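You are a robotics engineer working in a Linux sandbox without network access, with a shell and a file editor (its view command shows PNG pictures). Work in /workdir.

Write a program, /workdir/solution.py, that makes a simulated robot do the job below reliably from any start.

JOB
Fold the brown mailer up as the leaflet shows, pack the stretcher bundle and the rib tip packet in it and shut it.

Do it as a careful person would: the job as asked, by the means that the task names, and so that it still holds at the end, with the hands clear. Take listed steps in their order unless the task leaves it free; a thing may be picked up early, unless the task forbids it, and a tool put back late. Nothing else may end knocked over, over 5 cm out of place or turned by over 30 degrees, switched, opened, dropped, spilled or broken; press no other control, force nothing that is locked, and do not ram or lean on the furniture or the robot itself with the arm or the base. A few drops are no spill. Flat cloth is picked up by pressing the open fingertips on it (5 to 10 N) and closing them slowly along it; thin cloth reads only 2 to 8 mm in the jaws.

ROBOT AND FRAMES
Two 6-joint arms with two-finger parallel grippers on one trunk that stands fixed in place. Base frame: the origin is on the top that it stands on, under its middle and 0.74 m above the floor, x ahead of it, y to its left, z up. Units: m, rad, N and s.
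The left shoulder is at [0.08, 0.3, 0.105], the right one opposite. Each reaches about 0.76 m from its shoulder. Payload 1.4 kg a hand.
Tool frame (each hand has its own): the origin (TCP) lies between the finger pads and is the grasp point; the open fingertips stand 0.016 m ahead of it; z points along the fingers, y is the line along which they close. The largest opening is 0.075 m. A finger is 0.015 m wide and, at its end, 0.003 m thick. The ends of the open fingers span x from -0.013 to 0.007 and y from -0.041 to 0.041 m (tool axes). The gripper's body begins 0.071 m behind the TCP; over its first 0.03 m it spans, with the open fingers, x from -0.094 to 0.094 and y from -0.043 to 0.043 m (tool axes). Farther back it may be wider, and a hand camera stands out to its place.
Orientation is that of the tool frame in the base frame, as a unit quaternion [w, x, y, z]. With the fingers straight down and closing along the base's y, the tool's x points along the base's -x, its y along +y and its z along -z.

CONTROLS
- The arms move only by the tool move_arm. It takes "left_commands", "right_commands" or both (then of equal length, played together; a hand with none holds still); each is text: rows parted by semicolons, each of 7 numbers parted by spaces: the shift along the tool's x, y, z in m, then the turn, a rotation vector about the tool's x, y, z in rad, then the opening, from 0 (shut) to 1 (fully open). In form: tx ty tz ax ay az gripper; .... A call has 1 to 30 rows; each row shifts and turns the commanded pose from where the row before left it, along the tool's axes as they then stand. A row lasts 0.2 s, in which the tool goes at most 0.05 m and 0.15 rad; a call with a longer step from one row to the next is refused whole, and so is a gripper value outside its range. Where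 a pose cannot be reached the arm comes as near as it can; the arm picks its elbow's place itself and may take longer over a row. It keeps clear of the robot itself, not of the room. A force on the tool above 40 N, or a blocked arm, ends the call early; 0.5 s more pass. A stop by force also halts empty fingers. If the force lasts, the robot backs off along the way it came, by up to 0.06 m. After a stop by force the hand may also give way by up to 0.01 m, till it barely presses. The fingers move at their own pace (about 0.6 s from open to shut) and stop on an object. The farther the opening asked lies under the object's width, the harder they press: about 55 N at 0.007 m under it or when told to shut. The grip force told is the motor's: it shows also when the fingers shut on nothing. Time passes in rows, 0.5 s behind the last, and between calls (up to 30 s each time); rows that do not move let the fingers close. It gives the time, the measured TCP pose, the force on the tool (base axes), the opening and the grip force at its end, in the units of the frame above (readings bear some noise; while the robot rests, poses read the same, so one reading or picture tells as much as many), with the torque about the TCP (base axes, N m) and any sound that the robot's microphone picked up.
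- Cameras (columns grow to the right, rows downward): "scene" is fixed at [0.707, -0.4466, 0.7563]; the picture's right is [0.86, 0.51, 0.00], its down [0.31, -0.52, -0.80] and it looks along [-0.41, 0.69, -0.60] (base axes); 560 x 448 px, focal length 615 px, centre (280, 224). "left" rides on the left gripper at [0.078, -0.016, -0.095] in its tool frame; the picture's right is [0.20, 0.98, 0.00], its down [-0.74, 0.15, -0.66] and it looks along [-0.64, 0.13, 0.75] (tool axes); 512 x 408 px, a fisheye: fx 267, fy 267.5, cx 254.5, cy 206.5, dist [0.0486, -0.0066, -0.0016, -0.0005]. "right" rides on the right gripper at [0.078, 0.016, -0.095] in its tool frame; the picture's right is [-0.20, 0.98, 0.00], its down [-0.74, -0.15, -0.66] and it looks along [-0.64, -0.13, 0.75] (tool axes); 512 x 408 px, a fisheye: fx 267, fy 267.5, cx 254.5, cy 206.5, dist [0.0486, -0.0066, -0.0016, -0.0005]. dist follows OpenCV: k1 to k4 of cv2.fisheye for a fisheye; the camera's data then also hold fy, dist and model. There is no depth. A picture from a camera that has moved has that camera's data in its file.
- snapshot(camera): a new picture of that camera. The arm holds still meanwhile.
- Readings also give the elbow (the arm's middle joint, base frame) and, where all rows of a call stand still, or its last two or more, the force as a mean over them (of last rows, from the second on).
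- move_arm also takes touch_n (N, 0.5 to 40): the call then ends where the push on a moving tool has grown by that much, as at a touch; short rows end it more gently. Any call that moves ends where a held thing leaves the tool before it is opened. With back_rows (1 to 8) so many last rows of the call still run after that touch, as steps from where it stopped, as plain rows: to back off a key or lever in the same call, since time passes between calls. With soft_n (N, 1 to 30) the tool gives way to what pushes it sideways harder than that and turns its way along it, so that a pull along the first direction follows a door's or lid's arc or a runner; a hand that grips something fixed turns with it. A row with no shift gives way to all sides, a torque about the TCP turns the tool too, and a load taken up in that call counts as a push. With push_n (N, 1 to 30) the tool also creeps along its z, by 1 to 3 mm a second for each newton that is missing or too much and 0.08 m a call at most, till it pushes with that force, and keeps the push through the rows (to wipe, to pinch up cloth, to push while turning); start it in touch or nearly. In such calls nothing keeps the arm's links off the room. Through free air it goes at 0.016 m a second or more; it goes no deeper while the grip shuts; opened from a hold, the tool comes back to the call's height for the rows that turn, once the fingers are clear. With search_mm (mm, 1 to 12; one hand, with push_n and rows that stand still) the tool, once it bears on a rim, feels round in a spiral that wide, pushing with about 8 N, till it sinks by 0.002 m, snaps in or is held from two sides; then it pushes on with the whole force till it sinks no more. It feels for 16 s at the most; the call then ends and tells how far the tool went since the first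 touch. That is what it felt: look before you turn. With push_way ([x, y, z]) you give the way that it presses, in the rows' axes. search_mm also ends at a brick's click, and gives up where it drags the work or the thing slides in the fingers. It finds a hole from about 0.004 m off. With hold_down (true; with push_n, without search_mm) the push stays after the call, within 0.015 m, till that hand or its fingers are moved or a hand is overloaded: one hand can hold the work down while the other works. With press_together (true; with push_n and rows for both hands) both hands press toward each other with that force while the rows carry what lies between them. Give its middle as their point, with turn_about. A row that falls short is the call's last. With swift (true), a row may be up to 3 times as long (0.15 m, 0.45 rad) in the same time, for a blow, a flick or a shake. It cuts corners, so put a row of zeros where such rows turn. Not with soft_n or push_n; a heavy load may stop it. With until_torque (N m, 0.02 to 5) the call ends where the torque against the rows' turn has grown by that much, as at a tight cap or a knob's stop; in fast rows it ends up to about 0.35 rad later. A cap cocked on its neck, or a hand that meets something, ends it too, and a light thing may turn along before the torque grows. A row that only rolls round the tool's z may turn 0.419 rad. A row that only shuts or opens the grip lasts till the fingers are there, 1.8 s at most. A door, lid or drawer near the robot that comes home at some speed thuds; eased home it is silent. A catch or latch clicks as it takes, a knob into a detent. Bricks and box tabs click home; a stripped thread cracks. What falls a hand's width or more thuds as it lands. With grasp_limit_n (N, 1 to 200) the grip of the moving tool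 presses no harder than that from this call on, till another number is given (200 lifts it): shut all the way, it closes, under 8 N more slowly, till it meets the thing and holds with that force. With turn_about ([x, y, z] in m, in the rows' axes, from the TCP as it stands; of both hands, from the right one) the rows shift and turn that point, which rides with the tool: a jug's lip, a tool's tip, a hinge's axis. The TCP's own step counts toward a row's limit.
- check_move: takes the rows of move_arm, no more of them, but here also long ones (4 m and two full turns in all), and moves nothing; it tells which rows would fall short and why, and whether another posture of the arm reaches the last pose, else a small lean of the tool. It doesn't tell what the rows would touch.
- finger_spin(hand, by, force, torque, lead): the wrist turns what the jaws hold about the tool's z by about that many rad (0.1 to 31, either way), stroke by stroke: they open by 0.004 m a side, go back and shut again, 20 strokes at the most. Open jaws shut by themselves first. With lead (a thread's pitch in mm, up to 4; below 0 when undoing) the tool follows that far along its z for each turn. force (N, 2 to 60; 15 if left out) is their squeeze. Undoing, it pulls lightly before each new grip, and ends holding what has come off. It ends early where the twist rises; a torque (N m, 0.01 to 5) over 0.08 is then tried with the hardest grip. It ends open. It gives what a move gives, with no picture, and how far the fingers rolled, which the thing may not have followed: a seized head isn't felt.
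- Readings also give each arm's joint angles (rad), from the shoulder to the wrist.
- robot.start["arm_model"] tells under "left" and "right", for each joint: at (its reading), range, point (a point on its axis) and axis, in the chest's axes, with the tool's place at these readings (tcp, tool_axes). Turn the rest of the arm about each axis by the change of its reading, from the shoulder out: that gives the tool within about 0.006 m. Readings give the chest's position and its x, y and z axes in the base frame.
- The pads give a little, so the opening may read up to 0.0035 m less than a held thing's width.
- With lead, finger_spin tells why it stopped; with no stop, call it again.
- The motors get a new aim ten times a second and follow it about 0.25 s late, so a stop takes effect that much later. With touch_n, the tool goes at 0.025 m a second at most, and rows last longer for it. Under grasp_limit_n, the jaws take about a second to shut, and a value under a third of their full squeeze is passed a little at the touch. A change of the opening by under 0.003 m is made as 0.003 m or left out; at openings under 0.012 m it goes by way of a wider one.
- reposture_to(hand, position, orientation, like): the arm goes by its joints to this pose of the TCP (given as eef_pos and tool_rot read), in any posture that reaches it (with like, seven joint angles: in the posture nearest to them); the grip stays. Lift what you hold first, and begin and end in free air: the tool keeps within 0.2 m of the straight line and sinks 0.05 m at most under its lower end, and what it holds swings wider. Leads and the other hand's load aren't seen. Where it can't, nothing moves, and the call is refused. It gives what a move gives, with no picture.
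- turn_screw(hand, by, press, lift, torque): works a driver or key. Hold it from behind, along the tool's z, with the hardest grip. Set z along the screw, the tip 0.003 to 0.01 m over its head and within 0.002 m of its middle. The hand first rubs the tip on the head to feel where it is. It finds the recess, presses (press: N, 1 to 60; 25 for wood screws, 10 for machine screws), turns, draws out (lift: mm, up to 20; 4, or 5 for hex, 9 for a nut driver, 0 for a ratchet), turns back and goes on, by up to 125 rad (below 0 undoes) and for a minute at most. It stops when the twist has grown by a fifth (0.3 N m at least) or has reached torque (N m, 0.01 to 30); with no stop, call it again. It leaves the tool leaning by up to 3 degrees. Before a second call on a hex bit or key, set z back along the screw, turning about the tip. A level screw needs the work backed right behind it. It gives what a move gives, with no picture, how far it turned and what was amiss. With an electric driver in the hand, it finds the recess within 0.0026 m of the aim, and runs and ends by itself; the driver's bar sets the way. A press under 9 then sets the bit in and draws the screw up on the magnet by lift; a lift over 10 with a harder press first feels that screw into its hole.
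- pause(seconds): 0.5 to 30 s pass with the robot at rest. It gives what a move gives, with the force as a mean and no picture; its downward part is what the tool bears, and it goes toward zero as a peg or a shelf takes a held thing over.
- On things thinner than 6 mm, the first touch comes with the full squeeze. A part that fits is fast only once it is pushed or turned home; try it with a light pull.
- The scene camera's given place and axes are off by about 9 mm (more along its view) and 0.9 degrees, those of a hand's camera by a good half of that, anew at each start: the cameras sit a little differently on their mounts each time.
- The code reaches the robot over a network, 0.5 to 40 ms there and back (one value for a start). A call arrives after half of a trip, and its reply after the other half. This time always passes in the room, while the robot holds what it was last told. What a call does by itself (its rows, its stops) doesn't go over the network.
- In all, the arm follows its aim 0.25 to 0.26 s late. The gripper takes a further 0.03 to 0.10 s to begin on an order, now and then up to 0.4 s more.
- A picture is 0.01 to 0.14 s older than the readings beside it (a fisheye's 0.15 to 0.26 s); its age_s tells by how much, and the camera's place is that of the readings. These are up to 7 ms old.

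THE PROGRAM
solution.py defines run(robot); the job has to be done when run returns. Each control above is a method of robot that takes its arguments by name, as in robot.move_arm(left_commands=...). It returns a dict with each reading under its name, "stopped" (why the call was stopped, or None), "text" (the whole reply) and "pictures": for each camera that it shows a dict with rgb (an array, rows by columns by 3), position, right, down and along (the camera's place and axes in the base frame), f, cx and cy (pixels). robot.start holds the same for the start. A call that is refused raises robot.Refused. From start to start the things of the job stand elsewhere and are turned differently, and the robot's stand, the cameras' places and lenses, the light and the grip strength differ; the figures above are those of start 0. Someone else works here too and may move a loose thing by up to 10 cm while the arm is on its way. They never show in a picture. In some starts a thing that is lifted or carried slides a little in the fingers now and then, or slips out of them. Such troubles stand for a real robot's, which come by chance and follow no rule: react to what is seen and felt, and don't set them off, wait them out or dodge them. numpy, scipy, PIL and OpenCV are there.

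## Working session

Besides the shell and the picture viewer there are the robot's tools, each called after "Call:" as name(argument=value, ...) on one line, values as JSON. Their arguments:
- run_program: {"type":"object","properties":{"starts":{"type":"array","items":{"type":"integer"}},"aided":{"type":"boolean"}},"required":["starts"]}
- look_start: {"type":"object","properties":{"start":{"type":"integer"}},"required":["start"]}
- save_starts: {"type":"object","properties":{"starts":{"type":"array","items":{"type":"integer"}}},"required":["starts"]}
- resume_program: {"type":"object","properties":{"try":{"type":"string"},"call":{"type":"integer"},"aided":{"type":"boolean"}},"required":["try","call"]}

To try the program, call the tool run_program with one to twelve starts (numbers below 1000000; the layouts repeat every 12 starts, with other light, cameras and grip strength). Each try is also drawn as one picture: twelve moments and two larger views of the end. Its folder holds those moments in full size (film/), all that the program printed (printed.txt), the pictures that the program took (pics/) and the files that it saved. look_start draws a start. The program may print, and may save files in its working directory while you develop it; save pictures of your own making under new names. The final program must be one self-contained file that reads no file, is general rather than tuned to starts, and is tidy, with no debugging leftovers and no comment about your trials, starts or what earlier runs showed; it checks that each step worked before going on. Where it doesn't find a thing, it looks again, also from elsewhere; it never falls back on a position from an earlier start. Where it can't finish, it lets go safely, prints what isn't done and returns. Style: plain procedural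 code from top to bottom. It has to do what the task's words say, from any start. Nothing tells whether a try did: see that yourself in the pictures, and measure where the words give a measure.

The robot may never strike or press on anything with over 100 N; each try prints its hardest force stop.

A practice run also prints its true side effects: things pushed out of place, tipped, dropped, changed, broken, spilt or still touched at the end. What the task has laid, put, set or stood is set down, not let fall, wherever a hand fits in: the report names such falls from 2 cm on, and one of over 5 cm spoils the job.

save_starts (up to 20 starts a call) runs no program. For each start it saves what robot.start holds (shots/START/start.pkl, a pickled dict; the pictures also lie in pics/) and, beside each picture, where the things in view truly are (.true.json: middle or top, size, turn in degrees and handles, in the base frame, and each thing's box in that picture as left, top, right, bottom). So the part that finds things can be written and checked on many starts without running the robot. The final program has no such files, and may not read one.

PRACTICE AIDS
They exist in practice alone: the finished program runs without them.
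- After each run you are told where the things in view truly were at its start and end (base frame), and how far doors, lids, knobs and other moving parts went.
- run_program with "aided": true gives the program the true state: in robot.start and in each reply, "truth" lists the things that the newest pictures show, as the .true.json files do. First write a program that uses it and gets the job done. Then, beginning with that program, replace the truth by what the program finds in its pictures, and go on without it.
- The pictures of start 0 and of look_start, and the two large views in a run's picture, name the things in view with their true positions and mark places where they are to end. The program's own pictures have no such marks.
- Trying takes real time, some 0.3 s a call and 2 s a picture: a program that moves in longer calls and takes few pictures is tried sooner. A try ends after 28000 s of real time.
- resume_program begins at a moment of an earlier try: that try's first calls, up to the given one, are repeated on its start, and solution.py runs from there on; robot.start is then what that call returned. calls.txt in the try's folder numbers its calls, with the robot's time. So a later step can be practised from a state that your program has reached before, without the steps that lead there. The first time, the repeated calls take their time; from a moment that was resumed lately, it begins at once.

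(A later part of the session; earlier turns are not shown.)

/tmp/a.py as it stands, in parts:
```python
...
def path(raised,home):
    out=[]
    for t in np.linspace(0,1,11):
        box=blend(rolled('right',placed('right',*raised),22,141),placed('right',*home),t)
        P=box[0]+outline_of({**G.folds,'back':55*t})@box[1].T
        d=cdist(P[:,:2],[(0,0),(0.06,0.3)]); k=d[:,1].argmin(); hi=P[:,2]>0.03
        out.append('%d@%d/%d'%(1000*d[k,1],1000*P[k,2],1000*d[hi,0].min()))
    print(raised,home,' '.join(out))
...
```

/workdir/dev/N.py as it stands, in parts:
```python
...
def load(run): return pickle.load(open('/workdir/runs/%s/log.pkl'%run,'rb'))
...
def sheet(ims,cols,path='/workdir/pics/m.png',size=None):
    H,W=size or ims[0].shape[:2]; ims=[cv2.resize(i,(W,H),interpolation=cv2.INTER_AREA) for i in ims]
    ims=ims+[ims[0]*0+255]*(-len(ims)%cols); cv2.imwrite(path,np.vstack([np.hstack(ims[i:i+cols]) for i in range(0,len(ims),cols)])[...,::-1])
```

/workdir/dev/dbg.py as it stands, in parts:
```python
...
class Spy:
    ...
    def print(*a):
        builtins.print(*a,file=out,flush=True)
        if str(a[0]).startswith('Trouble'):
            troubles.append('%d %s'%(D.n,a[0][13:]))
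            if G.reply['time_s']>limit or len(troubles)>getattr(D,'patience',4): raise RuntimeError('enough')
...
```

```bash
cd /workdir; cat src/50_walls.py src/60_sides.py
```

```text
# ---------------------------------------------------------------- the front and back walls

def spring(angle):
    """The moment (N m) that bends a long crease to this angle for the first time."""
    return 0.004 * angle + 0.04 * (angle > 0)


def blend(a, b, t):
    """A pose of the mailer on the way from one to another."""
    return between(Aim(*a), Aim(*b), float(np.clip(t, 0, 1)))[:2]


def points_of(box, outline):
    return box[0] + outline @ box[1].T


def free_space(points):
    """How much more room than they need points of the mailer have beside the board and, if high up, the robot."""
    posts = cdist(points[:, :2], [(0, 0), foot('left')[:2], foot('right')[:2]])
    return min(np.interp(cdist(points, G.board[:, :3]).min(), (0, 0.012, 0.02), (-0.03, -0.002, 0)),
               np.min(posts[points[:, 2] > 0.03], initial=1) - 0.056)


def find_place(box, work, sweep=None, ahead=(-2, 0, 1), turns=range(-4, 5)):
    """The pose nearest to `box` that has room for the mailer, or the points it will `sweep`, and for some aims."""
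    (c, B), outline = G.box, outline_of(G.folds)[::3]

    def worth(change):
        p, R = box[0] + change * [1, 1, 0], Rz(change[2] / 0.12) @ box[1]
        gaps = [free_space(sweep((p, R)) if sweep else points_of((p, R), outline))]
        for h, aim in work:
            aim = Aim(p + R @ B.T @ (aim.p - c), R @ B.T @ aim.R, None, R @ B.T @ aim.force, R @ B.T @ aim.torque)
            arm = fine_balls(h, ik(h, aim.p, aim.R), 0.3)
            gaps += [room(h, aim) - 0.012, (cdist(arm[:, :3], G.board[:, :3]) - arm[:, 3:] - G.board[:, 3]).min() - 0.006]
        return 10 * min(0, *gaps) - np.linalg.norm(change), (p, R)

    best = worth(ZERO)
    for change in sorted(itertools.product(ahead, range(-10, 11), turns), key=np.linalg.norm):
        if -np.linalg.norm(change) / 100 > best[0]:
            best = max(best, worth(V(*change) / 100), key=lambda found: found[0])
    print('   place', (1000 * (best[1][0] - box[0])).round(), round(heading_of(best[1][1]) - heading_of(box[1])), round(1000 * best[0]))  # dbg
    return best[1]


PRESS_POINTS = np.array([(x, s * y, 3) for s in (-1, 1) for x, y in
                         ((0, 200), (0, 133), (0, 75), (-35, 85), (85, 75), (-85, 75), (-85, 30), (82, 120), (-82, 120),
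                          (-170, 65), (-178, 113))]) / 1000


def pressing(point, R, box):
    return Aim(box[0] + box[1] @ point - R @ TIP, R, 0.0)


def drag_holds(target):
    """For each hand a place to press on the blank and a turn of the tool that leave room all the way to a target."""
    boxes = [blend(G.box, target, t) for t in (0, 0.5, 1)]
    turns = [downward(heading, lean, toward) for heading in range(0, 360, 45)
             for lean, toward in ((0, 0), (20, 0), (20, 70), (20, -70), (15, 140), (15, -140))]
    holds = {h: [] for h in SIDE}
    for point in PRESS_POINTS:
        if max((c + B @ point)[0] for c, B in boxes) < G.edge - 0.025:
            for h in SIDE:
                found = []
                for R in turns:
                    aims = [pressing(point, R, box) for box in boxes]
                    spare = room(h, shifted(aims[0], 0.04 * Z))
                    if spare > 0.03:
                        found.append((min(spare, *(room(h, aim) for aim in aims + [shifted(aims[2], 0.04 * Z)])), point, R, aims))
                holds[h] += [f for f in sorted(found, key=lambda f: -f[0])[:6] if f[0] > 0.03]
    best = (0, None)
    for left in holds['left']:
        for right in holds['right']:
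            span = np.linalg.norm(left[1] - right[1])
            worth = min(left[0], right[0], 0.07) + min(span, 0.3) / 5
            if span > 0.18 and worth > best[0] and all(apart(a, b) > 0.035 for a, b in zip(left[3], right[3])):
                best = worth, {'left': left[1:3], 'right': right[1:3]}
    return best[1]


def drag(holds, target, push=7.0):
    """Press on the flat blank with both hands and slide it to a target."""
    def press(box, rub, felt):
        """Each hand's hold is set right, along the axes `felt`, by where its fingers have come to rest."""
        aims = {h: pressing(*holds[h], box) for h in SIDE}
        move(0.012, **{h: [aims[h]._replace(force=rub[h] - push * Z)] for h in SIDE})
        lags = {h: aims[h].p - tool(h)[0] for h in SIDE}
        holds.update({h: (point - box[1].T @ lags[h] * felt, R) for h, (point, R) in holds.items()})
        st('press', *SIDE)
        return lags

    for h in SIDE:
        swing(h, shifted(pressing(*holds[h], G.box), 0.04 * Z))
    move(0.01, **{h: [shifted(pressing(*holds[h], G.box), -0.003 * Z)] for h in SIDE})
    for _ in range(4):
        if all(lag[2] < 0.0015 for lag in press(G.box, dict.fromkeys(SIDE, ZERO), X + Y + Z).values()):
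            break
    rub = {h: 0.6 * push * unit(pressing(*holds[h], target).p - tool(h)[0]) for h in SIDE}
    for t in (0.3, 0.6, 0.85, 1, 1):
        for h, lag in press(blend(G.box, target, t), rub, Z).items():
            rub[h] = np.clip(rub[h] + 150 * lag * [1, 1, 0], -10, 10)
    aims = {h: pressing(*holds[h], target) for h in SIDE}
    move(0.01, **{h: [aims[h]._replace(force=-push * Z / 2), shifted(aims[h], 0.04 * Z)] for h in SIDE})
    G.box = target
    for h in SIDE:
        park(h)


def drag_toward(goal):
    """Slide the blank as far toward a goal as the hands' reach and the board allow."""
    outline = outline_of(G.folds)[::3]
    needed = free_space(points_of(G.box, outline)) - 0.002
    for shift, turn in ((1, 1), (1, 0.6), (0.6, 0.6), (0.6, 0.3), (0.3, 0.3), (0.6, 0), (0.3, 0), (0, 0.3)):
        target = blend(G.box, goal, shift)[0], blend(G.box, goal, turn)[1]
        if all(free_space(points_of(blend(G.box, target, t), outline)) > needed for t in np.linspace(0.1, 1, 10)):
            holds = drag_holds(target)
            if holds:
                return drag(holds, target)
    raise Failed('the hands find no way to slide the blank')


def edge_place():
    """Where the front wall can be pinched, with room for the blank to turn there."""
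    def sweep(box):
        return np.vstack([points_of((box[0], Rz(-SIDE[G.first] * rad(turn)) @ box[1]), outline) for turn in range(0, 31, 5)])

    outline = outline_of(G.folds)[::3]
    return find_place(placed(G.first, G.edge - 0.04, 0.14, np.interp(G.edge, (0.3, 0.43), (-43, -52))), [], sweep, [0], [0])


def drag_to_edge():
    """Slide the blank until a corner of its front wall stands out over the table's edge."""
    goal = edge_place()
    for tries in range(8):
        shift, turn = gap_between(G.box, goal)
        print('drag', round(shift, 3), round(turn, 1))  # dbg
        if shift < 0.012 and turn < 3.5 + tries / 3:
            return
        drag_toward(goal)
        find_mailer()
    raise Failed('the blank could not be brought to the edge of the table')


def on_front(h, angle, y, lean, grip=None, depth=44, press=0.0, moment=0.0, box=None):
    """The aim that pinches the front wall, standing at `angle`, `depth` mm from its crease."""
    up, inward = V(cosd(angle), 0, sind(angle)), V(-sind(angle), 0, cosd(angle))
    R = frame(sind(lean) * Y - cosd(lean) * up, inward)
    torque = np.cross(-depth / 1000 * up, -press * Z) - moment * Y
    return on_box(h, V(54, y, 1.5) + depth * up, R, grip, -press * Z, torque, box=box)


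def check_pinch(h):
    p, R = tool(h)
    shift, turn = gap_between((p, R), G.aim[h])
    if not 0.001 < width(h) < 0.007:
        raise Failed('the %s hand has no hold of the card' % h)
    if shift > 0.035 or turn > 12:
        raise Failed('the %s hand is held back' % h)


def take(h, pinch, *names, distance=0.07, rise=0.0, tilted=False):
    """Look from close by, then pinch the card; `pinch` gives the aim for what is known of the mailer."""
    swing(h, shifted(backed(pinch(), distance), rise * Z))
    sight(h, *names, tilted=tilted)
    go(h, *[backed(pinch(), distance)] * (3 if rise else 1), pinch(), step=0.018)
    st('before pinch', h)
    set_grip(h, 0)
    check_pinch(h)


def leave(h, distance=0.06):
    """Stop pressing, let go, draw back and park."""
    slack = G.aim[h]._replace(force=ZERO, torque=ZERO)
    go(h, slack, slack, slack._replace(grip=max(0.45, G.grip[h])), grasp_limit_n=200)
    go(h, slack, backed(slack, distance), step=0.025)
    park(h)
    if G.holder == h:
        G.holder = None


def fold_front():
    """Fold the front wall far over and hold it there for a while, so that it then stands upright."""
    h = G.first
    if G.folds['front'] < 60:
        drag_to_edge()

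    def pinch():
        aim = on_front(h, G.folds['front'], 60, 38, 0.45)
        return aim._replace(R=aim.R @ Rz(rad(-4) * SIDE[h]))

    take(h, pinch, distance=0.066, rise=0.1)
    home = find_place(placed(h, min(0.28, G.edge - 0.04), 0.14, 0), [(h, on_front(h, a, 60, 38)) for a in (90, 145)])
    start = G.folds['front']
    go(h, *(on_front(h, a, 60, 38, press=2 + spring(a) / 0.1, moment=spring(a), box=blend(G.box, home, (a - max(40, start)) / 65))
            for a in np.arange(148, start, -5)[::-1]), step=0.02)
    st('fold', h)
    G.box, G.folds['front'] = home, 60
    check_pinch(h)
    G.reply = G.robot.pause(seconds=30)
    st('held', h)
    go(h, *(on_front(h, a, 60, 38, press=(a - 80) / 10, moment=(a - 88) / 100) for a in range(138, 87, -10)), step=0.02)
    G.folds.update({'front': 88, 'left front ear': -14, 'right front ear': -14})
    leave(h)
    observe()


def on_back_ear(h, angle, grip=None, press=0.0, moment=0.0, box=None):
    """The aim that pinches the hand's own back ear, and the wing beside it, with the back wall at `angle`."""
    up, outward = V(-cosd(angle), 0, sind(angle)), V(-sind(angle), 0, -cosd(angle))
    bent = turned(-rad(np.interp(angle, (115, 150), (0, 14))) * up)
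    R = bent @ frame(sind(57) * Y - cosd(57) * up, outward)
    torque = np.cross(0.035 * Y - 0.046 * up, -press * Z) + moment * Y
    return on_box(h, V(-54, -97, 1.5) + 46 * up - 23 * bent @ Y, R, grip, -press * Z, torque, box=box)


def back_way(h):
    return [on_back_ear(h, a, None, 3 + spring(a) / 0.1, spring(a)) for a in range(60, 156, 5)]


def rolled(h, box, angle, pivot):
    """The mailer with a hand's own side lifted, turned about a line `pivot` mm beyond its middle."""
    point, R = for_hand(h, pivot / 1000 * Y, Rx(-rad(angle)))
    return box[0] + box[1] @ (point - R @ point), box[1] @ R


def way_down(h, tipped, home):
    """The tipped mailer's poses on its way down to the table, each with the share of that way.

    Its far side is lifted first, since the table bends the ear and the flap there up into each other's way."""
    lifted = rolled(h, tipped, -8, -120)
    return [(0, lifted)] + [(t, blend(lifted, home, t)) for t in np.linspace(0.2, 1, 5)]


def back_places(h):
    """Where the blank is tipped, and where its back wall is folded; on the way the lid rises past the robot."""
    outlines = [outline_of({**G.folds, 'back': 55 * t})[::3] for t, _ in way_down(h, G.box, G.box)]

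    def sweep(raised, home):
        way = way_down(h, rolled(h, raised, 22, 141), home)
        return np.vstack([points_of(box, outline) for (_, box), outline in zip(way, outlines)])

    pinch, folding = on_back_ear(h, 0, box=rolled(h, G.box, 22, 141)), [(h, aim) for aim in back_way(h)[1::6]]
    tipping = [(h, pinch), (h, backed(pinch, 0.05))]
    usual = placed(h, min(0.29, G.edge - 0.025), 0.125, 8)
    home = find_place(usual, folding, lambda box: points_of(box, outlines[-1]))
    for _ in range(2):
        raised = find_place(placed(h, 0.315, 0.135, 12), tipping, lambda box: sweep(box, home), range(-2, 5))
        home = find_place(usual, folding, lambda box: sweep(raised, box), range(-2, 1 + int((G.edge - usual[0][0] - 0.01) * 100)))
    return raised, home


def fold_back():
    """One hand tips the blank by its front wall, so that the other can pinch the back ear and fold the wall by it."""
    h, g = G.first, OTHER[G.first]

    def handle(box, press=0.0):
        return on_front(g, 88, 0, 25, press=press, box=box)

    take(g, lambda: handle(G.box)._replace(grip=0.5))
    G.holder = g
    raised, home = back_places(h)
    go(g, *(handle(rolled(h, blend(G.box, raised, t), 25 * t, 141)) for t in np.linspace(0.2, 1, 5)), step=0.015)
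    st('raised', g)
    check_pinch(g)
    p, R = rolled(h, raised, 22, 141)
    G.box = p + (tool(g)[0] - G.aim[g].p) * [1, 1, 0], R
    G.folds.update({g + ' outer': 12, g + ' top': 6, g + ' inner': 5})
    observe(tilted=True)
    take(h, lambda: on_back_ear(h, G.folds['back'], 0.5), distance=0.05, tilted=True)
    way = [(t, max(0, G.folds['back']) * (1 - t) + 55 * t, box) for t, box in way_down(h, G.box, home)]
    move(0.012, **{h: [on_back_ear(h, a, None, 2 * t ** 3 + spring(a) / 0.1, spring(a), box) for t, a, box in way],
                   g: [handle(box, 3 * t ** 3) for t, a, box in way]})
    st('down', h, g)
    G.box = home
    G.folds.update({'back': 55, g + ' outer': 0, g + ' top': 0, g + ' inner': 0})
    check_pinch(h)
    leave(g)
    go(h, *back_way(h), step=0.02)
    st('fold', h)
    check_pinch(h)
    go(h, *(on_back_ear(h, a, press=(a - 80) / 10, moment=(a - 85) / 100) for a in range(145, 84, -10)), step=0.02)
    G.folds['back'] = 74
    leave(h)
    observe()


# ---------------------------------------------------------------- the side walls

def pointing(heading, elevation, roll):
    """Tool axes with the fingers pointing down at `elevation` toward a heading, their broad side `roll` right of up."""
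    z = V(cosd(elevation) * cosd(heading), cosd(elevation) * sind(heading), -sind(elevation))
    right = V(sind(heading), -cosd(heading), 0)
    return frame(z, np.cross(cosd(roll) * np.cross(right, z) + sind(roll) * right, z))


def ear_way(h, wall):
    """The aims with which the shut fingertips push an ear round its crease, nearly flat against its wall."""
    s, height, radius = (1, 28, 34) if wall == 'front' else (-1, np.interp(G.folds['back'], (75, 88), (23, 27)), 31.5)
    R = pointing(78, 40, 0) if s > 0 else pointing(136, 54, -155)
    hinge = V(s * (54 + height / np.tan(rad(G.folds[wall]))), -97.3, height)
    aims = []
    for angle in (-30 if s > 0 else -26, 0, 30, 60, 90, 115, 140, 158, 172):
        out, ahead = V(-s * sind(angle), -cosd(angle), 0), V(-s * cosd(angle), sind(angle), 0)
        point = hinge + (radius + 8 * (angle < 0)) * out - 4 * ahead
        aims.append(on_box(h, point, R, 0.0, 290 / radius * spring(max(angle, 0)) * ahead, tip=TIP))
    return aims


def holding(g, box=None, press=8.0):
    """The aim of the hand that holds the front wall upright."""
    return on_front(g, 88, -50, 35, press=press, box=box)


def hold_at(g, box):
    """Slide the mailer to a place by its front wall and hold it down there."""
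    if G.holder == OTHER[g]:
        leave(G.holder)
    if not G.holder:
        take(g, lambda: holding(g, press=0)._replace(grip=0.5))
        G.holder = g
    go(g, holding(g, press=0), *(holding(g, blend(G.box, box, t), 0) for t in (0.33, 0.67, 1)), holding(g, box), step=0.02)
    check_pinch(g)
    G.box = box
    observe()


def set_down_at(g, box):
    """Leave the mailer at a place."""
    shift, turn = gap_between(G.box, box)
    if shift > 0.015 or turn > 6:
        hold_at(g, box)
    if G.holder:
        leave(G.holder)
        observe()


def beside(h, aim, out, up):
    """An aim shifted out to the hand's own side of the mailer, and up (mm)."""
    return shifted(aim, G.box[1] @ V(0, out * SIDE[h], up) / 1000)


def fold_ear(h, wall):
    swing(h, beside(h, ear_way(h, wall)[0], 70, 24))
    sight(h)
    way = ear_way(h, wall)
    go(h, way[0], step=0.02)
    st('at ear', h)
    go(h, *way[1:], step=0.01)
    st('ear', h)
    square = way[4]._replace(force=ZERO)
    go(h, way[6]._replace(force=way[6].force / 2), square, beside(h, square, 70, 24), step=0.015)
    G.folds['%s %s ear' % (h, wall)] = 90


# The inner fingertip's way round a side flap: its x, y and z and the opening (mm), the fingers' elevation and
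# their tilt toward the front wall (degrees), and the push along y and z (N).
SCOOP = ((6, -245, 22, 0, 30, 0, 0, 0), (6, -197, 18, 0, 30, 0, 0, 0), (6, -180, 68, 0, 30, 0, 1, 1),
         (6, -160, 85, 20, 32, 0, 1, 1), (6, -145, 93, 42, 35, 0, 1, 0.5), (6, -128, 98, 62, 39, 0, 1.2, 0.5),
         (6, -100, 100, 62, 46, 0, 1.5, 0), (6, -76, 95, 62, 48, 0, 1.5, -1), (6, -64, 87, 56, 50, 0, 0.5, -1.5),
         (6, -62, 75, 50, 62, 0, 0.5, -2), (6, -190, 100, 62, 52, 0, 0, 0))
ROLL = ((8, -180, 88, 62, 68, 18, 0, 0), (8, -145, 90, 62, 64, 18, 0.5, 0), (8, -112, 100, 62, 56, 18, 1.2, 0),
        (8, -76, 95, 62, 52, 18, 1.5, -1), (8, -64, 86, 55, 52, 18, 0.5, -1.5), (8, -62, 73, 48, 65, 18, 0.5, -2),
        (6, -62, 55, 43, 80, 15, 0.5, -3), (4, -64, 38, 40, 90, 10, 0, -2), (3, -68, 28, 35, 90, 7, 0, -1),
        (3, -81, 28, 22, 90, 7, 0, 0), (3, -96, 31, 0, 90, 7, 0, 0))


def roll_aim(h, x, y, z, opening, elevation, tilt, *push):
    R = Ry(rad(tilt)) @ pointing(np.interp(elevation, (40, 60), (85, 90)), elevation, 90)
    return on_box(h, (x, y, z), R, opening / 75, V(0, *push), tip=TIP + opening / 2000 * Y)


def side_place(h):
    """Where a hand can fold the ears and the flap on its own side."""
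    box = placed(h, min(0.26, G.edge - 0.08), *((0.09, 10) if h == G.first else (0.03, 15)))
    aims = [beside(h, ear_way(h, wall)[k], out, out / 3) for wall in ('front', 'back') for k, out in ((0, 70), (0, 0), (4, 70), (4, 0), (8, 0))]
    aims += [beside(h, roll_aim(h, *SCOOP[k]), 0, up) for k, up in ((0, 45), (0, 0), (9, 0), (-1, 0))]
    return find_place(box, [(OTHER[h], holding(OTHER[h]))] + [(h, aim) for aim in aims])


def fold_ears(h):
    hold_at(OTHER[h], side_place(h))
    fold_ear(h, 'front')
    fold_ear(h, 'back')
    park(h)
    if h == G.first:
        G.folds['back'] = 56
    expect({h + ' front ear': 90, h + ' back ear': 90})


def lift_flap(h):
    """Get under the side flap while the other hand tips the mailer, and curl it, so that it stays up by itself."""
    g, G.heard = OTHER[h], ''
    if min(G.folds[h + ' front ear'], G.folds[h + ' back ear']) < 60:
        fold_ears(h)
    hold_at(g, side_place(h))
    swing(h, beside(h, roll_aim(h, *SCOOP[0]), 0, 45))
    level = G.box
    sight(h)
    way = [roll_aim(h, *point) for point in SCOOP]
    go(g, holding(g, level, 0), holding(g, rolled(h, level, 17, 141 if h == G.first else 101), 0.5), step=0.015)
    st('rolled', g)
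    go(h, *way[:2], step=0.015)
    go(g, holding(g, level), step=0.015)
    st('level', h, g)
    go(h, *way[2:-1], step=0.013)
    st('curl', h)
    go(h, *way[8:5:-1], way[-1], step=0.015)
    park(h)
    G.folds[h + ' top'] = 30
    expect({h + ' outer': 48})


def tip_on_box(h):
    """Where the middle between the fingertips is in the mailer's frame (mm), written for the right hand."""
    (p, R), (c, B) = tool(h), G.box
    return for_hand(h, 1000 * B.T @ (p + R @ TIP - c), R)[0]


def squeeze(h):
    """Squeeze the inner wall upright. Its tabs scrape over the floor and stick, so the grip is eased and renewed."""
    go(h, roll_aim(h, *ROLL[-1]), step=0.01)
    for _ in range(8):
        set_grip(h, 0, grasp_limit_n=200)
        st('squeezed %.0fN' % G.reply[h + '_gripper_force'], h)
        if width(h) < 0.0105:
            return
        set_grip(h, 0, grasp_limit_n=8)
        st('eased %.0fN' % G.reply[h + '_gripper_force'], h)
    raise Failed('the inner wall does not come upright')


def seat_tabs(h):
    """Rub the inner wall down, so that its tabs catch. Gives the wall's place."""
    wall = tip_on_box(h)[1]
    aim = roll_aim(h, 3, wall, 28, 0, 90, 7, 0, 0)
    set_grip(h, 0, grasp_limit_n=13)
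    for push in (23, 30):
        if 'click' not in G.heard:
            go(h, aim._replace(force=-push * Z), aim._replace(force=-push * Z), step=0.005)
            st('rubbed', h)
    go(h, aim._replace(force=ZERO if 'click' in G.heard else -8 * Z), step=0.01)
    set_grip(h, 10.6 / 75, grasp_limit_n=200)
    st('eased', h)
    set_grip(h, 0.3)
    st('opened', h)
    go(h, roll_aim(h, 6, wall + 12, 88, 24, 90, 7, 0, 0), step=0.02)
    return wall


def press_top(h, wall):
    """Press on the wall's top until the tabs click."""
    def on_top(y, z, push=0):
        return on_box(h, (8, y, z), pointing(90, 90, 30), 0.0, -push * Z, tip=TIP)

    y = wall + 0.5
    go(h, on_top(y, 88), on_top(y, 74), step=0.02)
    y += wall + 0.5 - tip_on_box(h)[1]
    go(h, on_top(y, 74), on_top(y, 61), step=0.005)
    st('touch', h)
    for push in (18, 25, 31):
        if 'click' not in G.heard:
            go(h, on_top(y, 63, push), on_top(y, 63, push), step=0.005)
            st('press', h)
    go(h, on_top(y, 63), on_top(y, 95), step=0.02)
    return 'click' in G.heard


def on_far_ear(h, angle, grip=None, press=0.0):
    """The aim that pinches the hand's own back ear from above, with the back wall at `angle`."""
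    up, inward = V(-cosd(angle), 0, sind(angle)), V(sind(angle), 0, cosd(angle))
    R = frame(sind(39) * Y - cosd(39) * up, inward)
    return on_box(h, V(-54, -126, 1.5) + 44 * up, R, grip, -press * Z, np.cross(0.035 * Y - 0.042 * up, -press * Z))


def rolling_work(h):
    aims = [roll_aim(h, *ROLL[k]) for k in (0, 3, 6, 10)]
    return [(h, aim) for aim in (backed(aims[0], 0.03), *aims, aims[3]._replace(force=-30 * Z))]


def square_back(g):
    """Hold the back wall upright, since its ear would else keep the first side wall from clicking home."""
    work = [(g, holding(g)), (g, backed(on_far_ear(g, 55), 0.06)), (g, on_far_ear(g, 88)), *rolling_work(OTHER[g])]
    set_down_at(g, find_place(placed(g, min(0.28, G.edge - 0.04), -0.035, 27), work))
    take(g, lambda: on_far_ear(g, G.folds['back'], 0.5), 'back', distance=0.06)
    G.holder = g
    go(g, *(on_far_ear(g, a, press=6) for a in np.linspace(G.folds['back'], 89, 4)), step=0.015)
    st('square', g)
    G.folds['back'] = 87
    observe()


def roll_flap(h):
    """Roll the side flap over the ears, until the fingers stand astride the wall."""
    g = OTHER[h]
    if h == G.first:
        square_back(g)
    else:
        hold_at(g, find_place(side_place(h), [(g, holding(g)), *rolling_work(h)]))
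    swing(h, backed(roll_aim(h, *ROLL[0]), 0.03))
    sight(h)
    way = [roll_aim(h, *point) for point in ROLL]
    go(h, *way[:4], step=0.013)
    st('over', h)
    go(h, *way[4:9], step=0.01)
    st('astride', h)
    follow(h, way[8:10])
    G.folds[h + ' outer'] = 90
    if h != G.first:
        leave(g)


def lock_side(h):
    """Roll the side flap in and press its tabs home."""
    if 'click' not in G.heard:
        roll_flap(h)
        squeeze(h)
        wall = seat_tabs(h)
        if 'click' not in G.heard and not press_top(h, wall):
            G.folds.update({h + ' outer': 50, h + ' top': 36, h + ' inner': 70})
            raise Failed('the side wall did not click home')
    G.folds.update({h + ' outer': 90, h + ' top': 83, h + ' inner': 97, 'back': 88})
    park(h)
    if G.holder:
        leave(G.holder)
    observe()
```

```bash
cd /workdir; cat dev/N.py; sed -n '/== 3 /,$p' runs/083_start163/log.txt | cut -c1-230 | head -120
```

```text
import glob,json,pickle
for _f in sorted(glob.glob('/workdir/src/[1-8]*.py'))+['/workdir/dev/dbg.py']: exec(compile(open(_f).read(),_f,'exec'))
def load(run): return pickle.load(open('/workdir/runs/%s/log.pkl'%run,'rb'))
G.goods={}
def restore(s):
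    G.__dict__.update(s['state']); G.aim={h:Aim(*a) for h,a in G.aim.items()}; D.truth=s['truth']; n=s['name']
    if n=='scene': return view_of(s['camera'],G.scene)
    (p,R),(sh,t)=tool(n),G.mount[n]; return view_of(s['camera'],(p+R@sh,R@t))
def overlay(view,box,folds,scale=1,col=(255,0,255),im=None):
    if im is None: im=cv2.resize(view.camera['rgb'],None,fx=scale,fy=scale,interpolation=cv2.INTER_CUBIC)
    for k,(p,R) in panel_poses(box,folds).items():
        o=PANELS[k].outline; pts=np.vstack([np.linspace(a,b,12) for a,b in zip(o,np.roll(o,-1,0))])
        uv=(project(view,np.column_stack([pts,np.full(len(pts),CARD/2)])@R.T+p)+0.5)*scale-0.5
        for a,b in zip(uv[:-1],uv[1:]):
            if max(np.abs(a).max(),np.abs(b).max())<700*scale: cv2.line(im,tuple((a*16).astype(int)),tuple((b*16).astype(int)),col,1,cv2.LINE_AA,4)
    return im
def sheet(ims,cols,path='/workdir/pics/m.png',size=None):
    H,W=size or ims[0].shape[:2]; ims=[cv2.resize(i,(W,H),interpolation=cv2.INTER_AREA) for i in ims]
    ims=ims+[ims[0]*0+255]*(-len(ims)%cols); cv2.imwrite(path,np.vstack([np.hstack(ims[i:i+cols]) for i in range(0,len(ims),cols)])[...,::-1])
159 == 3 the right flap done t=408 box 274,91,0 th 10 |fw=88 bw=58 Lfe=-12 Rfe=91 Rbe=89 Row=48 Rwt=32? Riw=2?
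   place [0. 0. 0.] 0 0
   161 S 216/244 m0.01 moved 6 err [ 1 -2  0] 0.9 
   166 S 324/345 m0.02 moved 2 err [ 1 -1  0] 0.3 
   168 L 144/194 m0.01 moved 7 err [-3  4  0] -0.4  dq [-0.   0.1  0.  -0.2  0.   1.7]
169 before pinch box 282,34,0 th -27 |fw=88 bw=59 | l tip [-71 120  31] err [-1  4  0] 1deg w37.4
171 square box 280,32,0 th -28 |bw=86 | l tip [-54 119  32] err [ 0  4 -3] 2deg w2.1
   172 S NOT FOUND 74/91 m0.30 75/92 m0.29 78/91 m0.30
   174 R 154/216 m0.02 moved 2 err [-2  5  0] 0.6  dq [-0.  -0.  -0.1 -0.2  0.1  0.6]
175 over box 280,32,0 th -28 |Row=90 Rwt=39 | r tip [  3 -98  80] err [2 2 3] 1deg w62.6
176 astride box 277,32,0 th -29 |Rwt=99 Riw=39 | r tip [  3 -85  35] err [0 1 7] 2deg w34.9
177 follow [0. 0. 0.] box 277,32,0 th -29 | | r tip [  3 -85  35] err [0 1 7] 2deg w34.9
178 follow [-0.4  0.7 -3.1] box 277,32,0 th -29 |Riw=60 | r tip [  3 -91  31] err [0 1 3] 1deg w22.1
180 squeezed 43N box 279,32,0 th -29 |Rfe=90 Rwt=69 Riw=111 | r tip [  4 -97  35] err [ 1 -1  3] 1deg w8.4
182 rubbed box 278,32,0 th -29 | | r tip [  5 -99  30] err [ 2 -2  2] 1deg w8.4
183 rubbed box 278,32,0 th -29 | | r tip [   4 -100   27] err [ 2 -3 -1] 1deg w8.4
  ! 185 right hand out of reach, approached as far as the arm can row 1 (row 1: the arm can't take that pose from this posture; short by 0.0 m and 0.052 rad)
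185 eased box 278,32,0 th -29 | | r tip [  4 -97  34] err [ 2 -1  5] 1deg w10.5
186 opened box 278,32,0 th -29 |fw=85 Rwt=73 Riw=98 | r tip [  9 -97  23] err [ 6  0 -5] 1deg w22.7
189 touch box 276,31,0 th -30 |l=-2? Rfe=87 Row=51 Rwt=55 Riw=63 | r tip [  8 -96  67] err [0 1 6] 1deg w0.0
190 press box 276,31,0 th -30 |Rfe=100 Rbe=95 Row=57 Rwt=47 Riw=71 | r tip [  8 -90  63] err [0 7 0] 2deg w0.0
191 press box 276,31,0 th -30 |Rbe=97 Rwt=43 Riw=75 | r tip [  8 -90  62] err [ 0  7 -1] 2deg w0.0
192 press box 276,31,0 th -30 |Rfe=102 Rbe=98 | r tip [  8 -91  58] err [ 0  6 -5] 1deg w0.0
Trouble with the right side wall: the side wall did not click home.
193 FAILED box 276,31,0 th -30 |fw=85? bw=86? Lfe=-12? Rfe=91 Rbe=89 Row=52 Rwt=47 Riw=64 | l tip [-52 121  32] err [ 1  4 -3] 2deg w2.1 | r tip [  7 -99  92] err [-1 -1 -3] 1deg w0.0
   203 S 382/425 m0.01 moved 6 err [1 0 0] 0.2 Row+10 Rwt-11
   place [0. 0. 0.] 0 0
   205 L 84/114 m0.01 moved 6 err [-5 -1  0] -0.4 Row+10 Rwt-11 dq [ 0.1  0.   0.   0.1  0.1 -1.2]
206 before pinch box 276,31,0 th -30 |bw=75 | l tip [-62 118  35] err [1 3 1] 1deg w37.0
208 square box 277,29,0 th -31 |bw=88 | l tip [-54 118  34] err [ 0  3 -1] 2deg w2.1
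   209 S 100/103 m0.03 moved 8 err [2 2 0] -0.4 Row+10 Rwt-11
   211 R 186/263 m0.03 moved 9 err [-1 -6  0] 0.4 Row+10 Rwt-11 dq [ 0.1  0.  -0.1 -0.2  0.2  0.9]
212 over box 277,29,0 th -31 |Row=54 Rwt=57 Riw=61 | r tip [  4 -99  83] err [3 2 6] 1deg w61.9
213 astride box 278,29,0 th -31 |Rfe=87 Row=65 Rwt=72 Riw=42 | r tip [ -2 -90  63] err [-4 -4 34] 3deg w35.3
214 follow [0. 0. 0.] box 278,29,0 th -31 | | r tip [ -2 -90  63] err [-4 -4 34] 3deg w35.3
215 follow [-0.4  1.7 -6.8] box 278,29,0 th -31 |Rfe=89 Rwt=80 Riw=31 | r tip [ -2 -92  62] err [-4 -1 33] 3deg w23.3
217 squeezed 41N box 278,29,0 th -31 |Rfe=92 Row=69 Rwt=84 Riw=26 | r tip [ -2 -98  63] err [-5 -2 32] 3deg w0.0
219 rubbed box 278,29,0 th -31 |Rwt=112 Riw=-12 | r tip [  -2 -101   55] err [-5 -4 26] 3deg w0.0
  ! 220 stopped stopped in row 2 (right hand): the force on the tool passed its limit at 41 N (the readings are from after the stop); the commanded pose is now the measured one
220 rubbed box 274,29,0 th -33 |Lbe=-3 Rfe=90 Rbe=87 Row=65 Rwt=87 Riw=22 | r tip [  -9 -105   64] err [-11  -7  36] 5deg w3.6
222 eased box 274,29,0 th -33 |Rwt=117 Riw=-15 | r tip [  -9 -110   56] err [-11 -11  27] 4deg w10.5
223 opened box 275,29,0 th -33 |Rbe=89 | r tip [  -9 -115   56] err [-11 -16  28] 4deg w21.8
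226 touch box 282,29,0 th -29 |Row=52 Rwt=86 Riw=30 | r tip [ 14 -97  62] err [6 3 1] 2deg w0.0
227 press box 282,29,0 th -29 | | r tip [ 16 -98  60] err [ 7  3 -3] 2deg w0.0
228 press box 282,29,0 th -29 |Rwt=89 Riw=26 | r tip [ 16 -98  59] err [ 7  3 -4] 2deg w0.0
229 press box 282,29,0 th -29 |Riw=24 | r tip [  15 -100   55] err [ 7  1 -8] 2deg w0.0
Trouble with the right side wall: the side wall did not click home.
230 FAILED box 282,29,0 th -29 |fw=85? bw=88? Lfe=-12 Rfe=89 Rbe=87 Row=53 Rwt=69 Riw=18 | l tip [-63 121  36] err [1 3 1] 2deg w2.1 | r tip [ 14 -97  86] err [ 6  4 -9] 2deg w0.0
   241 S 341/419 m0.01 moved 3 err [ 0 -1  0] -0.0 Row-33 Rwt-30 Riw+55
   place [0. 0. 0.] 0 0
   243 L 75/109 m0.01 moved 1 err [ 0 -2  0] 0.6 Row-33 Rwt-30 Riw+55 dq [-0.  -0.1 -0.1 -0.2  0.1 -0.5]
244 before pinch box 278,22,0 th -28 |fw=86 bw=75 Rwt=66? Riw=15? | l tip [-64 117  35] err [0 2 1] 1deg w37.0
246 square box 278,21,2 th -29 |bw=88 | l tip [-57 117  33] err [-2  2 -2] 1deg w2.1
   247 S 94/99 m0.10 moved 5 err [ 2  3 -2] -0.2 Row-33 Rwt-30 Riw+55
   249 R 138/181 m0.01 moved 39 err [ 9 42  0] 1.6 Row-33 Rwt-30 Riw+55 dq [-0.  -0.1 -0.1 -0.5 -0.6 -1.5]
Trouble with the right side wall: the mailer is not where it should be.
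step[0]; attempt(*step); save('%d %s'%(k,step[0]))
                   ~~~~~~~^^^^^^^
  File "solution.py", line 1905, in attempt
    print('Trouble with %s: %s.' % (what, trouble))
    ~~~~~^^^^^^^^^^^^^^^^^^^^^^^^^^^^^^^^^^^^^^^^^^
  File "solution.py", line 1977, in print
    if G.reply['time_s']>limit or len(troubles)>getattr(D,'patience',4): raise RuntimeError('enough')
                                                                         ^^^^^^^^^^^^^^^^^^^^^^^^^^^^
RuntimeError: enough

249 FAILED box 278,21,0 th -29 |fw=86? bw=88 Lfe=-12 Rfe=89? Rbe=87? Row=51 Rwt=66 Riw=15 | l tip [-44  75  34] err [-2  2 -1] 1deg w2.1 | r tip [  18 -262  103] err [ 1 -4  0] 0deg w61.9
```

```bash
cd /workdir; sed -n '/== 7 /,$p' runs/083_start166/log.txt | cut -c1-230 | head -70
```

```text
224 == 7 the right side wall done t=545 box 263,-12,0 th -6 |fw=89? bw=89? l=-2? Lfe=90? Lbe=90? Low=90? Lwt=81? Liw=99? Rfe=90 Rbe=90 Row=90 Rwt=82 Riw=97
   place [  0. -10.   0.] -5 -14
   226 R 171/228 m0.01 moved 2 err [1 5 0] -0.1  dq [-0.1 -0.2 -0.2 -0.2 -0.4  0.7]
227 before pinch box 263,-12,0 th -6 | | r tip [ 57 -43  35] err [2 0 3] 0deg w37.2
   230 S 276/308 m0.04 moved 3 err [1 1 0] -0.9 
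   234 S 388/413 m0.04 moved 1 err [2 2 0] -0.5 
rib tip packet left (10, 0) -1 [ 0.5 -0.2 -0.5]
238 down box 271,-13,0 th 10 | | l tip [ 32 171   9] err [ 2 -2  6] 1deg w75.0
   243 L 150/174 m0.07 moved 3 err [ 1 -1  0] 0.0  dq [-0.1 -0.4 -0.3  0.3 -0.1 -0.3]
245 laid box 271,-13,0 th 10 | | l tip [-19  17  12] err [ 4 -1  4] 1deg w43.8
   251 S 385/413 m0.07 moved 4 err [1 2 0] -1.0 
reach [0.041 0.05  0.022] [-0.018  0.015  0.012]
251 == 8 the rib tip packet done t=595 box 270,-13,0 th 11 |fw=90? bw=89? Lfe=90? Lbe=90? Low=90? Lwt=81 Liw=98? Rfe=90? Rbe=90 Row=90 Rwt=82 Riw=97
   place [  0. -10.   0.] -5 -14
   tight route left -11 [[113.0, 37.0], [-3.0, 21.0]]
stretcher bundle left (12, 0) -1 [ 0.4 -0.2 -0. ]
259 down box 285,-20,54 th 3 pitch -56 roll 0 |l=2 | l tip [-109  181   11] err [ 3 -2  9] 1deg w51.9
   tight route left -26 [[9.0, 17.0], [-9.0, 107.0]]
   264 L NOT FOUND 0/1 m0.38 0/1 m0.38 21/38 m0.08
   265 S 105/145 m0.07 moved 53 err [-65  -7 -54] 1.4 
Trouble with the stretcher bundle: the mailer is not where it should be.
265 FAILED box 286,-20,54 th 3 pitch -56 roll 0 |fw=91 bw=90 Lfe=90 Lbe=90 Low=90 Lwt=81 Liw=98 Rfe=90? Rbe=90? Row=90 Rwt=82 Riw=97 | l tip [ 72  26 113] err [ 6 -4 19] 4deg w21.6 | r tip [ -24 -490  119] err [1 1 4] 1deg w34.2
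   tight route left -12 [[-3.0, 107.0], [16.0, 17.0]]
   274 S 169/214 m0.17 moved 2 err [-63  -6 -52] 0.2 
   place [  0. -10.   0.] -5 -14
   276 R NOT FOUND 79/119 m0.49 91/117 m0.48 25/58 m0.20
   277 S 127/186 m0.06 moved 133 err [-72 104 -54] 2.7 
Trouble with the stretcher bundle: the mailer is not where it should be.
277 FAILED box 268,3,54 th 3 pitch -56 roll -0 |fw=91 bw=90 l=3 Lfe=90 Lbe=90? Low=90 Lwt=81 Liw=98 Rfe=90? Rbe=90? Row=90 Rwt=82 Riw=97 | l tip [ 89 402 116] err [-1 -1  1] 0deg w41.7 | r tip [  68 -223   90] err [ 4 -4  1] 2deg 
   283 S 120/182 m0.06 moved 2 err [-73 103 -52] 3.1 
   place [  0. -10.   0.] -5 -14
   285 R NOT FOUND 37/45 m0.33 60/84 m0.33 31/76 m0.06
   286 S 147/180 m0.07 moved 19 err [-71  98 -57] 0.4 l-14
287 before pinch box 251,63,55 th 20 pitch -57 roll -0 |bw=91 l=10 Liw=98 Llw=3? | r tip [ 96 -38  81] err [39  3 48] 11deg w36.6
Trouble with the stretcher bundle: the right hand has no hold of the card.
step[0]; attempt(*step); save('%d %s'%(k,step[0]))
                   ~~~~~~~^^^^^^^
  File "solution.py", line 1905, in attempt
    print('Trouble with %s: %s.' % (what, trouble))
    ~~~~~^^^^^^^^^^^^^^^^^^^^^^^^^^^^^^^^^^^^^^^^^^
  File "solution.py", line 1977, in print
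    if G.reply['time_s']>limit or len(troubles)>getattr(D,'patience',4): raise RuntimeError('enough')
                                                                         ^^^^^^^^^^^^^^^^^^^^^^^^^^^^
RuntimeError: enough

288 FAILED box 247,61,58 th -63 pitch -57 roll 1 |fw=91 bw=91 l=15 Lfe=90 Lbe=90? Low=90 Lwt=81 Liw=98 Llw=3 Rfe=90 Rbe=90? Row=90 Rwt=82 Riw=97 | l tip [112 381 115] err [-1  0  0] 0deg w41.7 | r tip [ 85 -43  72] err [28  0 40] 
```

```bash
cd /workdir; ls runs/083_start166/ runs/083_start166/pics | head -80 | tr '\n' ' '; cat > dev/c1.py <<'E'
import sys; sys.path.insert(0,'/workdir/dev')
from N import *
L=load(sys.argv[1]); ns=[int(a) for a in sys.argv[2:]]
ims=[s['camera']['rgb'] for s in L['shots'] if ns[0]<=s['n']<=ns[1]]
print([(s['n'],s['name']) for s in L['shots'] if ns[0]<=s['n']<=ns[1]])
sheet(ims,3,size=(408,510))
E
python3 dev/c1.py 083_start166 248 266
```

```text
runs/083_start166/: calls.txt film film.png log.pkl log.txt pics printed.txt s109.pkl s129.pkl s141.pkl s174.pkl s192.pkl s203.pkl s224.pkl s251.pkl s47.pkl s85.pkl solution.py  runs/083_start166/pics: 000_left.json 000_left.png 000_right.json 000_right.png 000_scene.json 000_scene.png 003_scene.json 003_scene.png 007_left.json 007_left.png 011_left.json 011_left.png 016_left.json 016_left.png 020_left.json 020_left.png 024_left.json 024_left.png 028_left.json 028_left.png 034_right.json 034_right.png 039_right.json 039_right.png 043_right.json 043_right.png 047_right.json 047_right.png 051_right.json 051_right.png 055_right.json 055_right.png 059_scene.json 059_scene.png 060_scene.json 060_scene.png 061_scene.json 061_scene.png 077_scene.json 077_scene.png 093_scene.json 093_scene.png 095_left.json 095_left.png 109_scene.json 109_scene.png 111_right.json 111_right.png 116_scene.json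 116_scene.png 120_left.json 120_left.png 121_scene.json 121_scene.png 137_scene.json 137_scene.png 140_right.json 140_right.png 144_scene.json [(249, 'left'), (251, 'scene'), (253, 'left'), (255, 'left'), (257, 'left'), (264, 'left'), (265, 'scene')]
```

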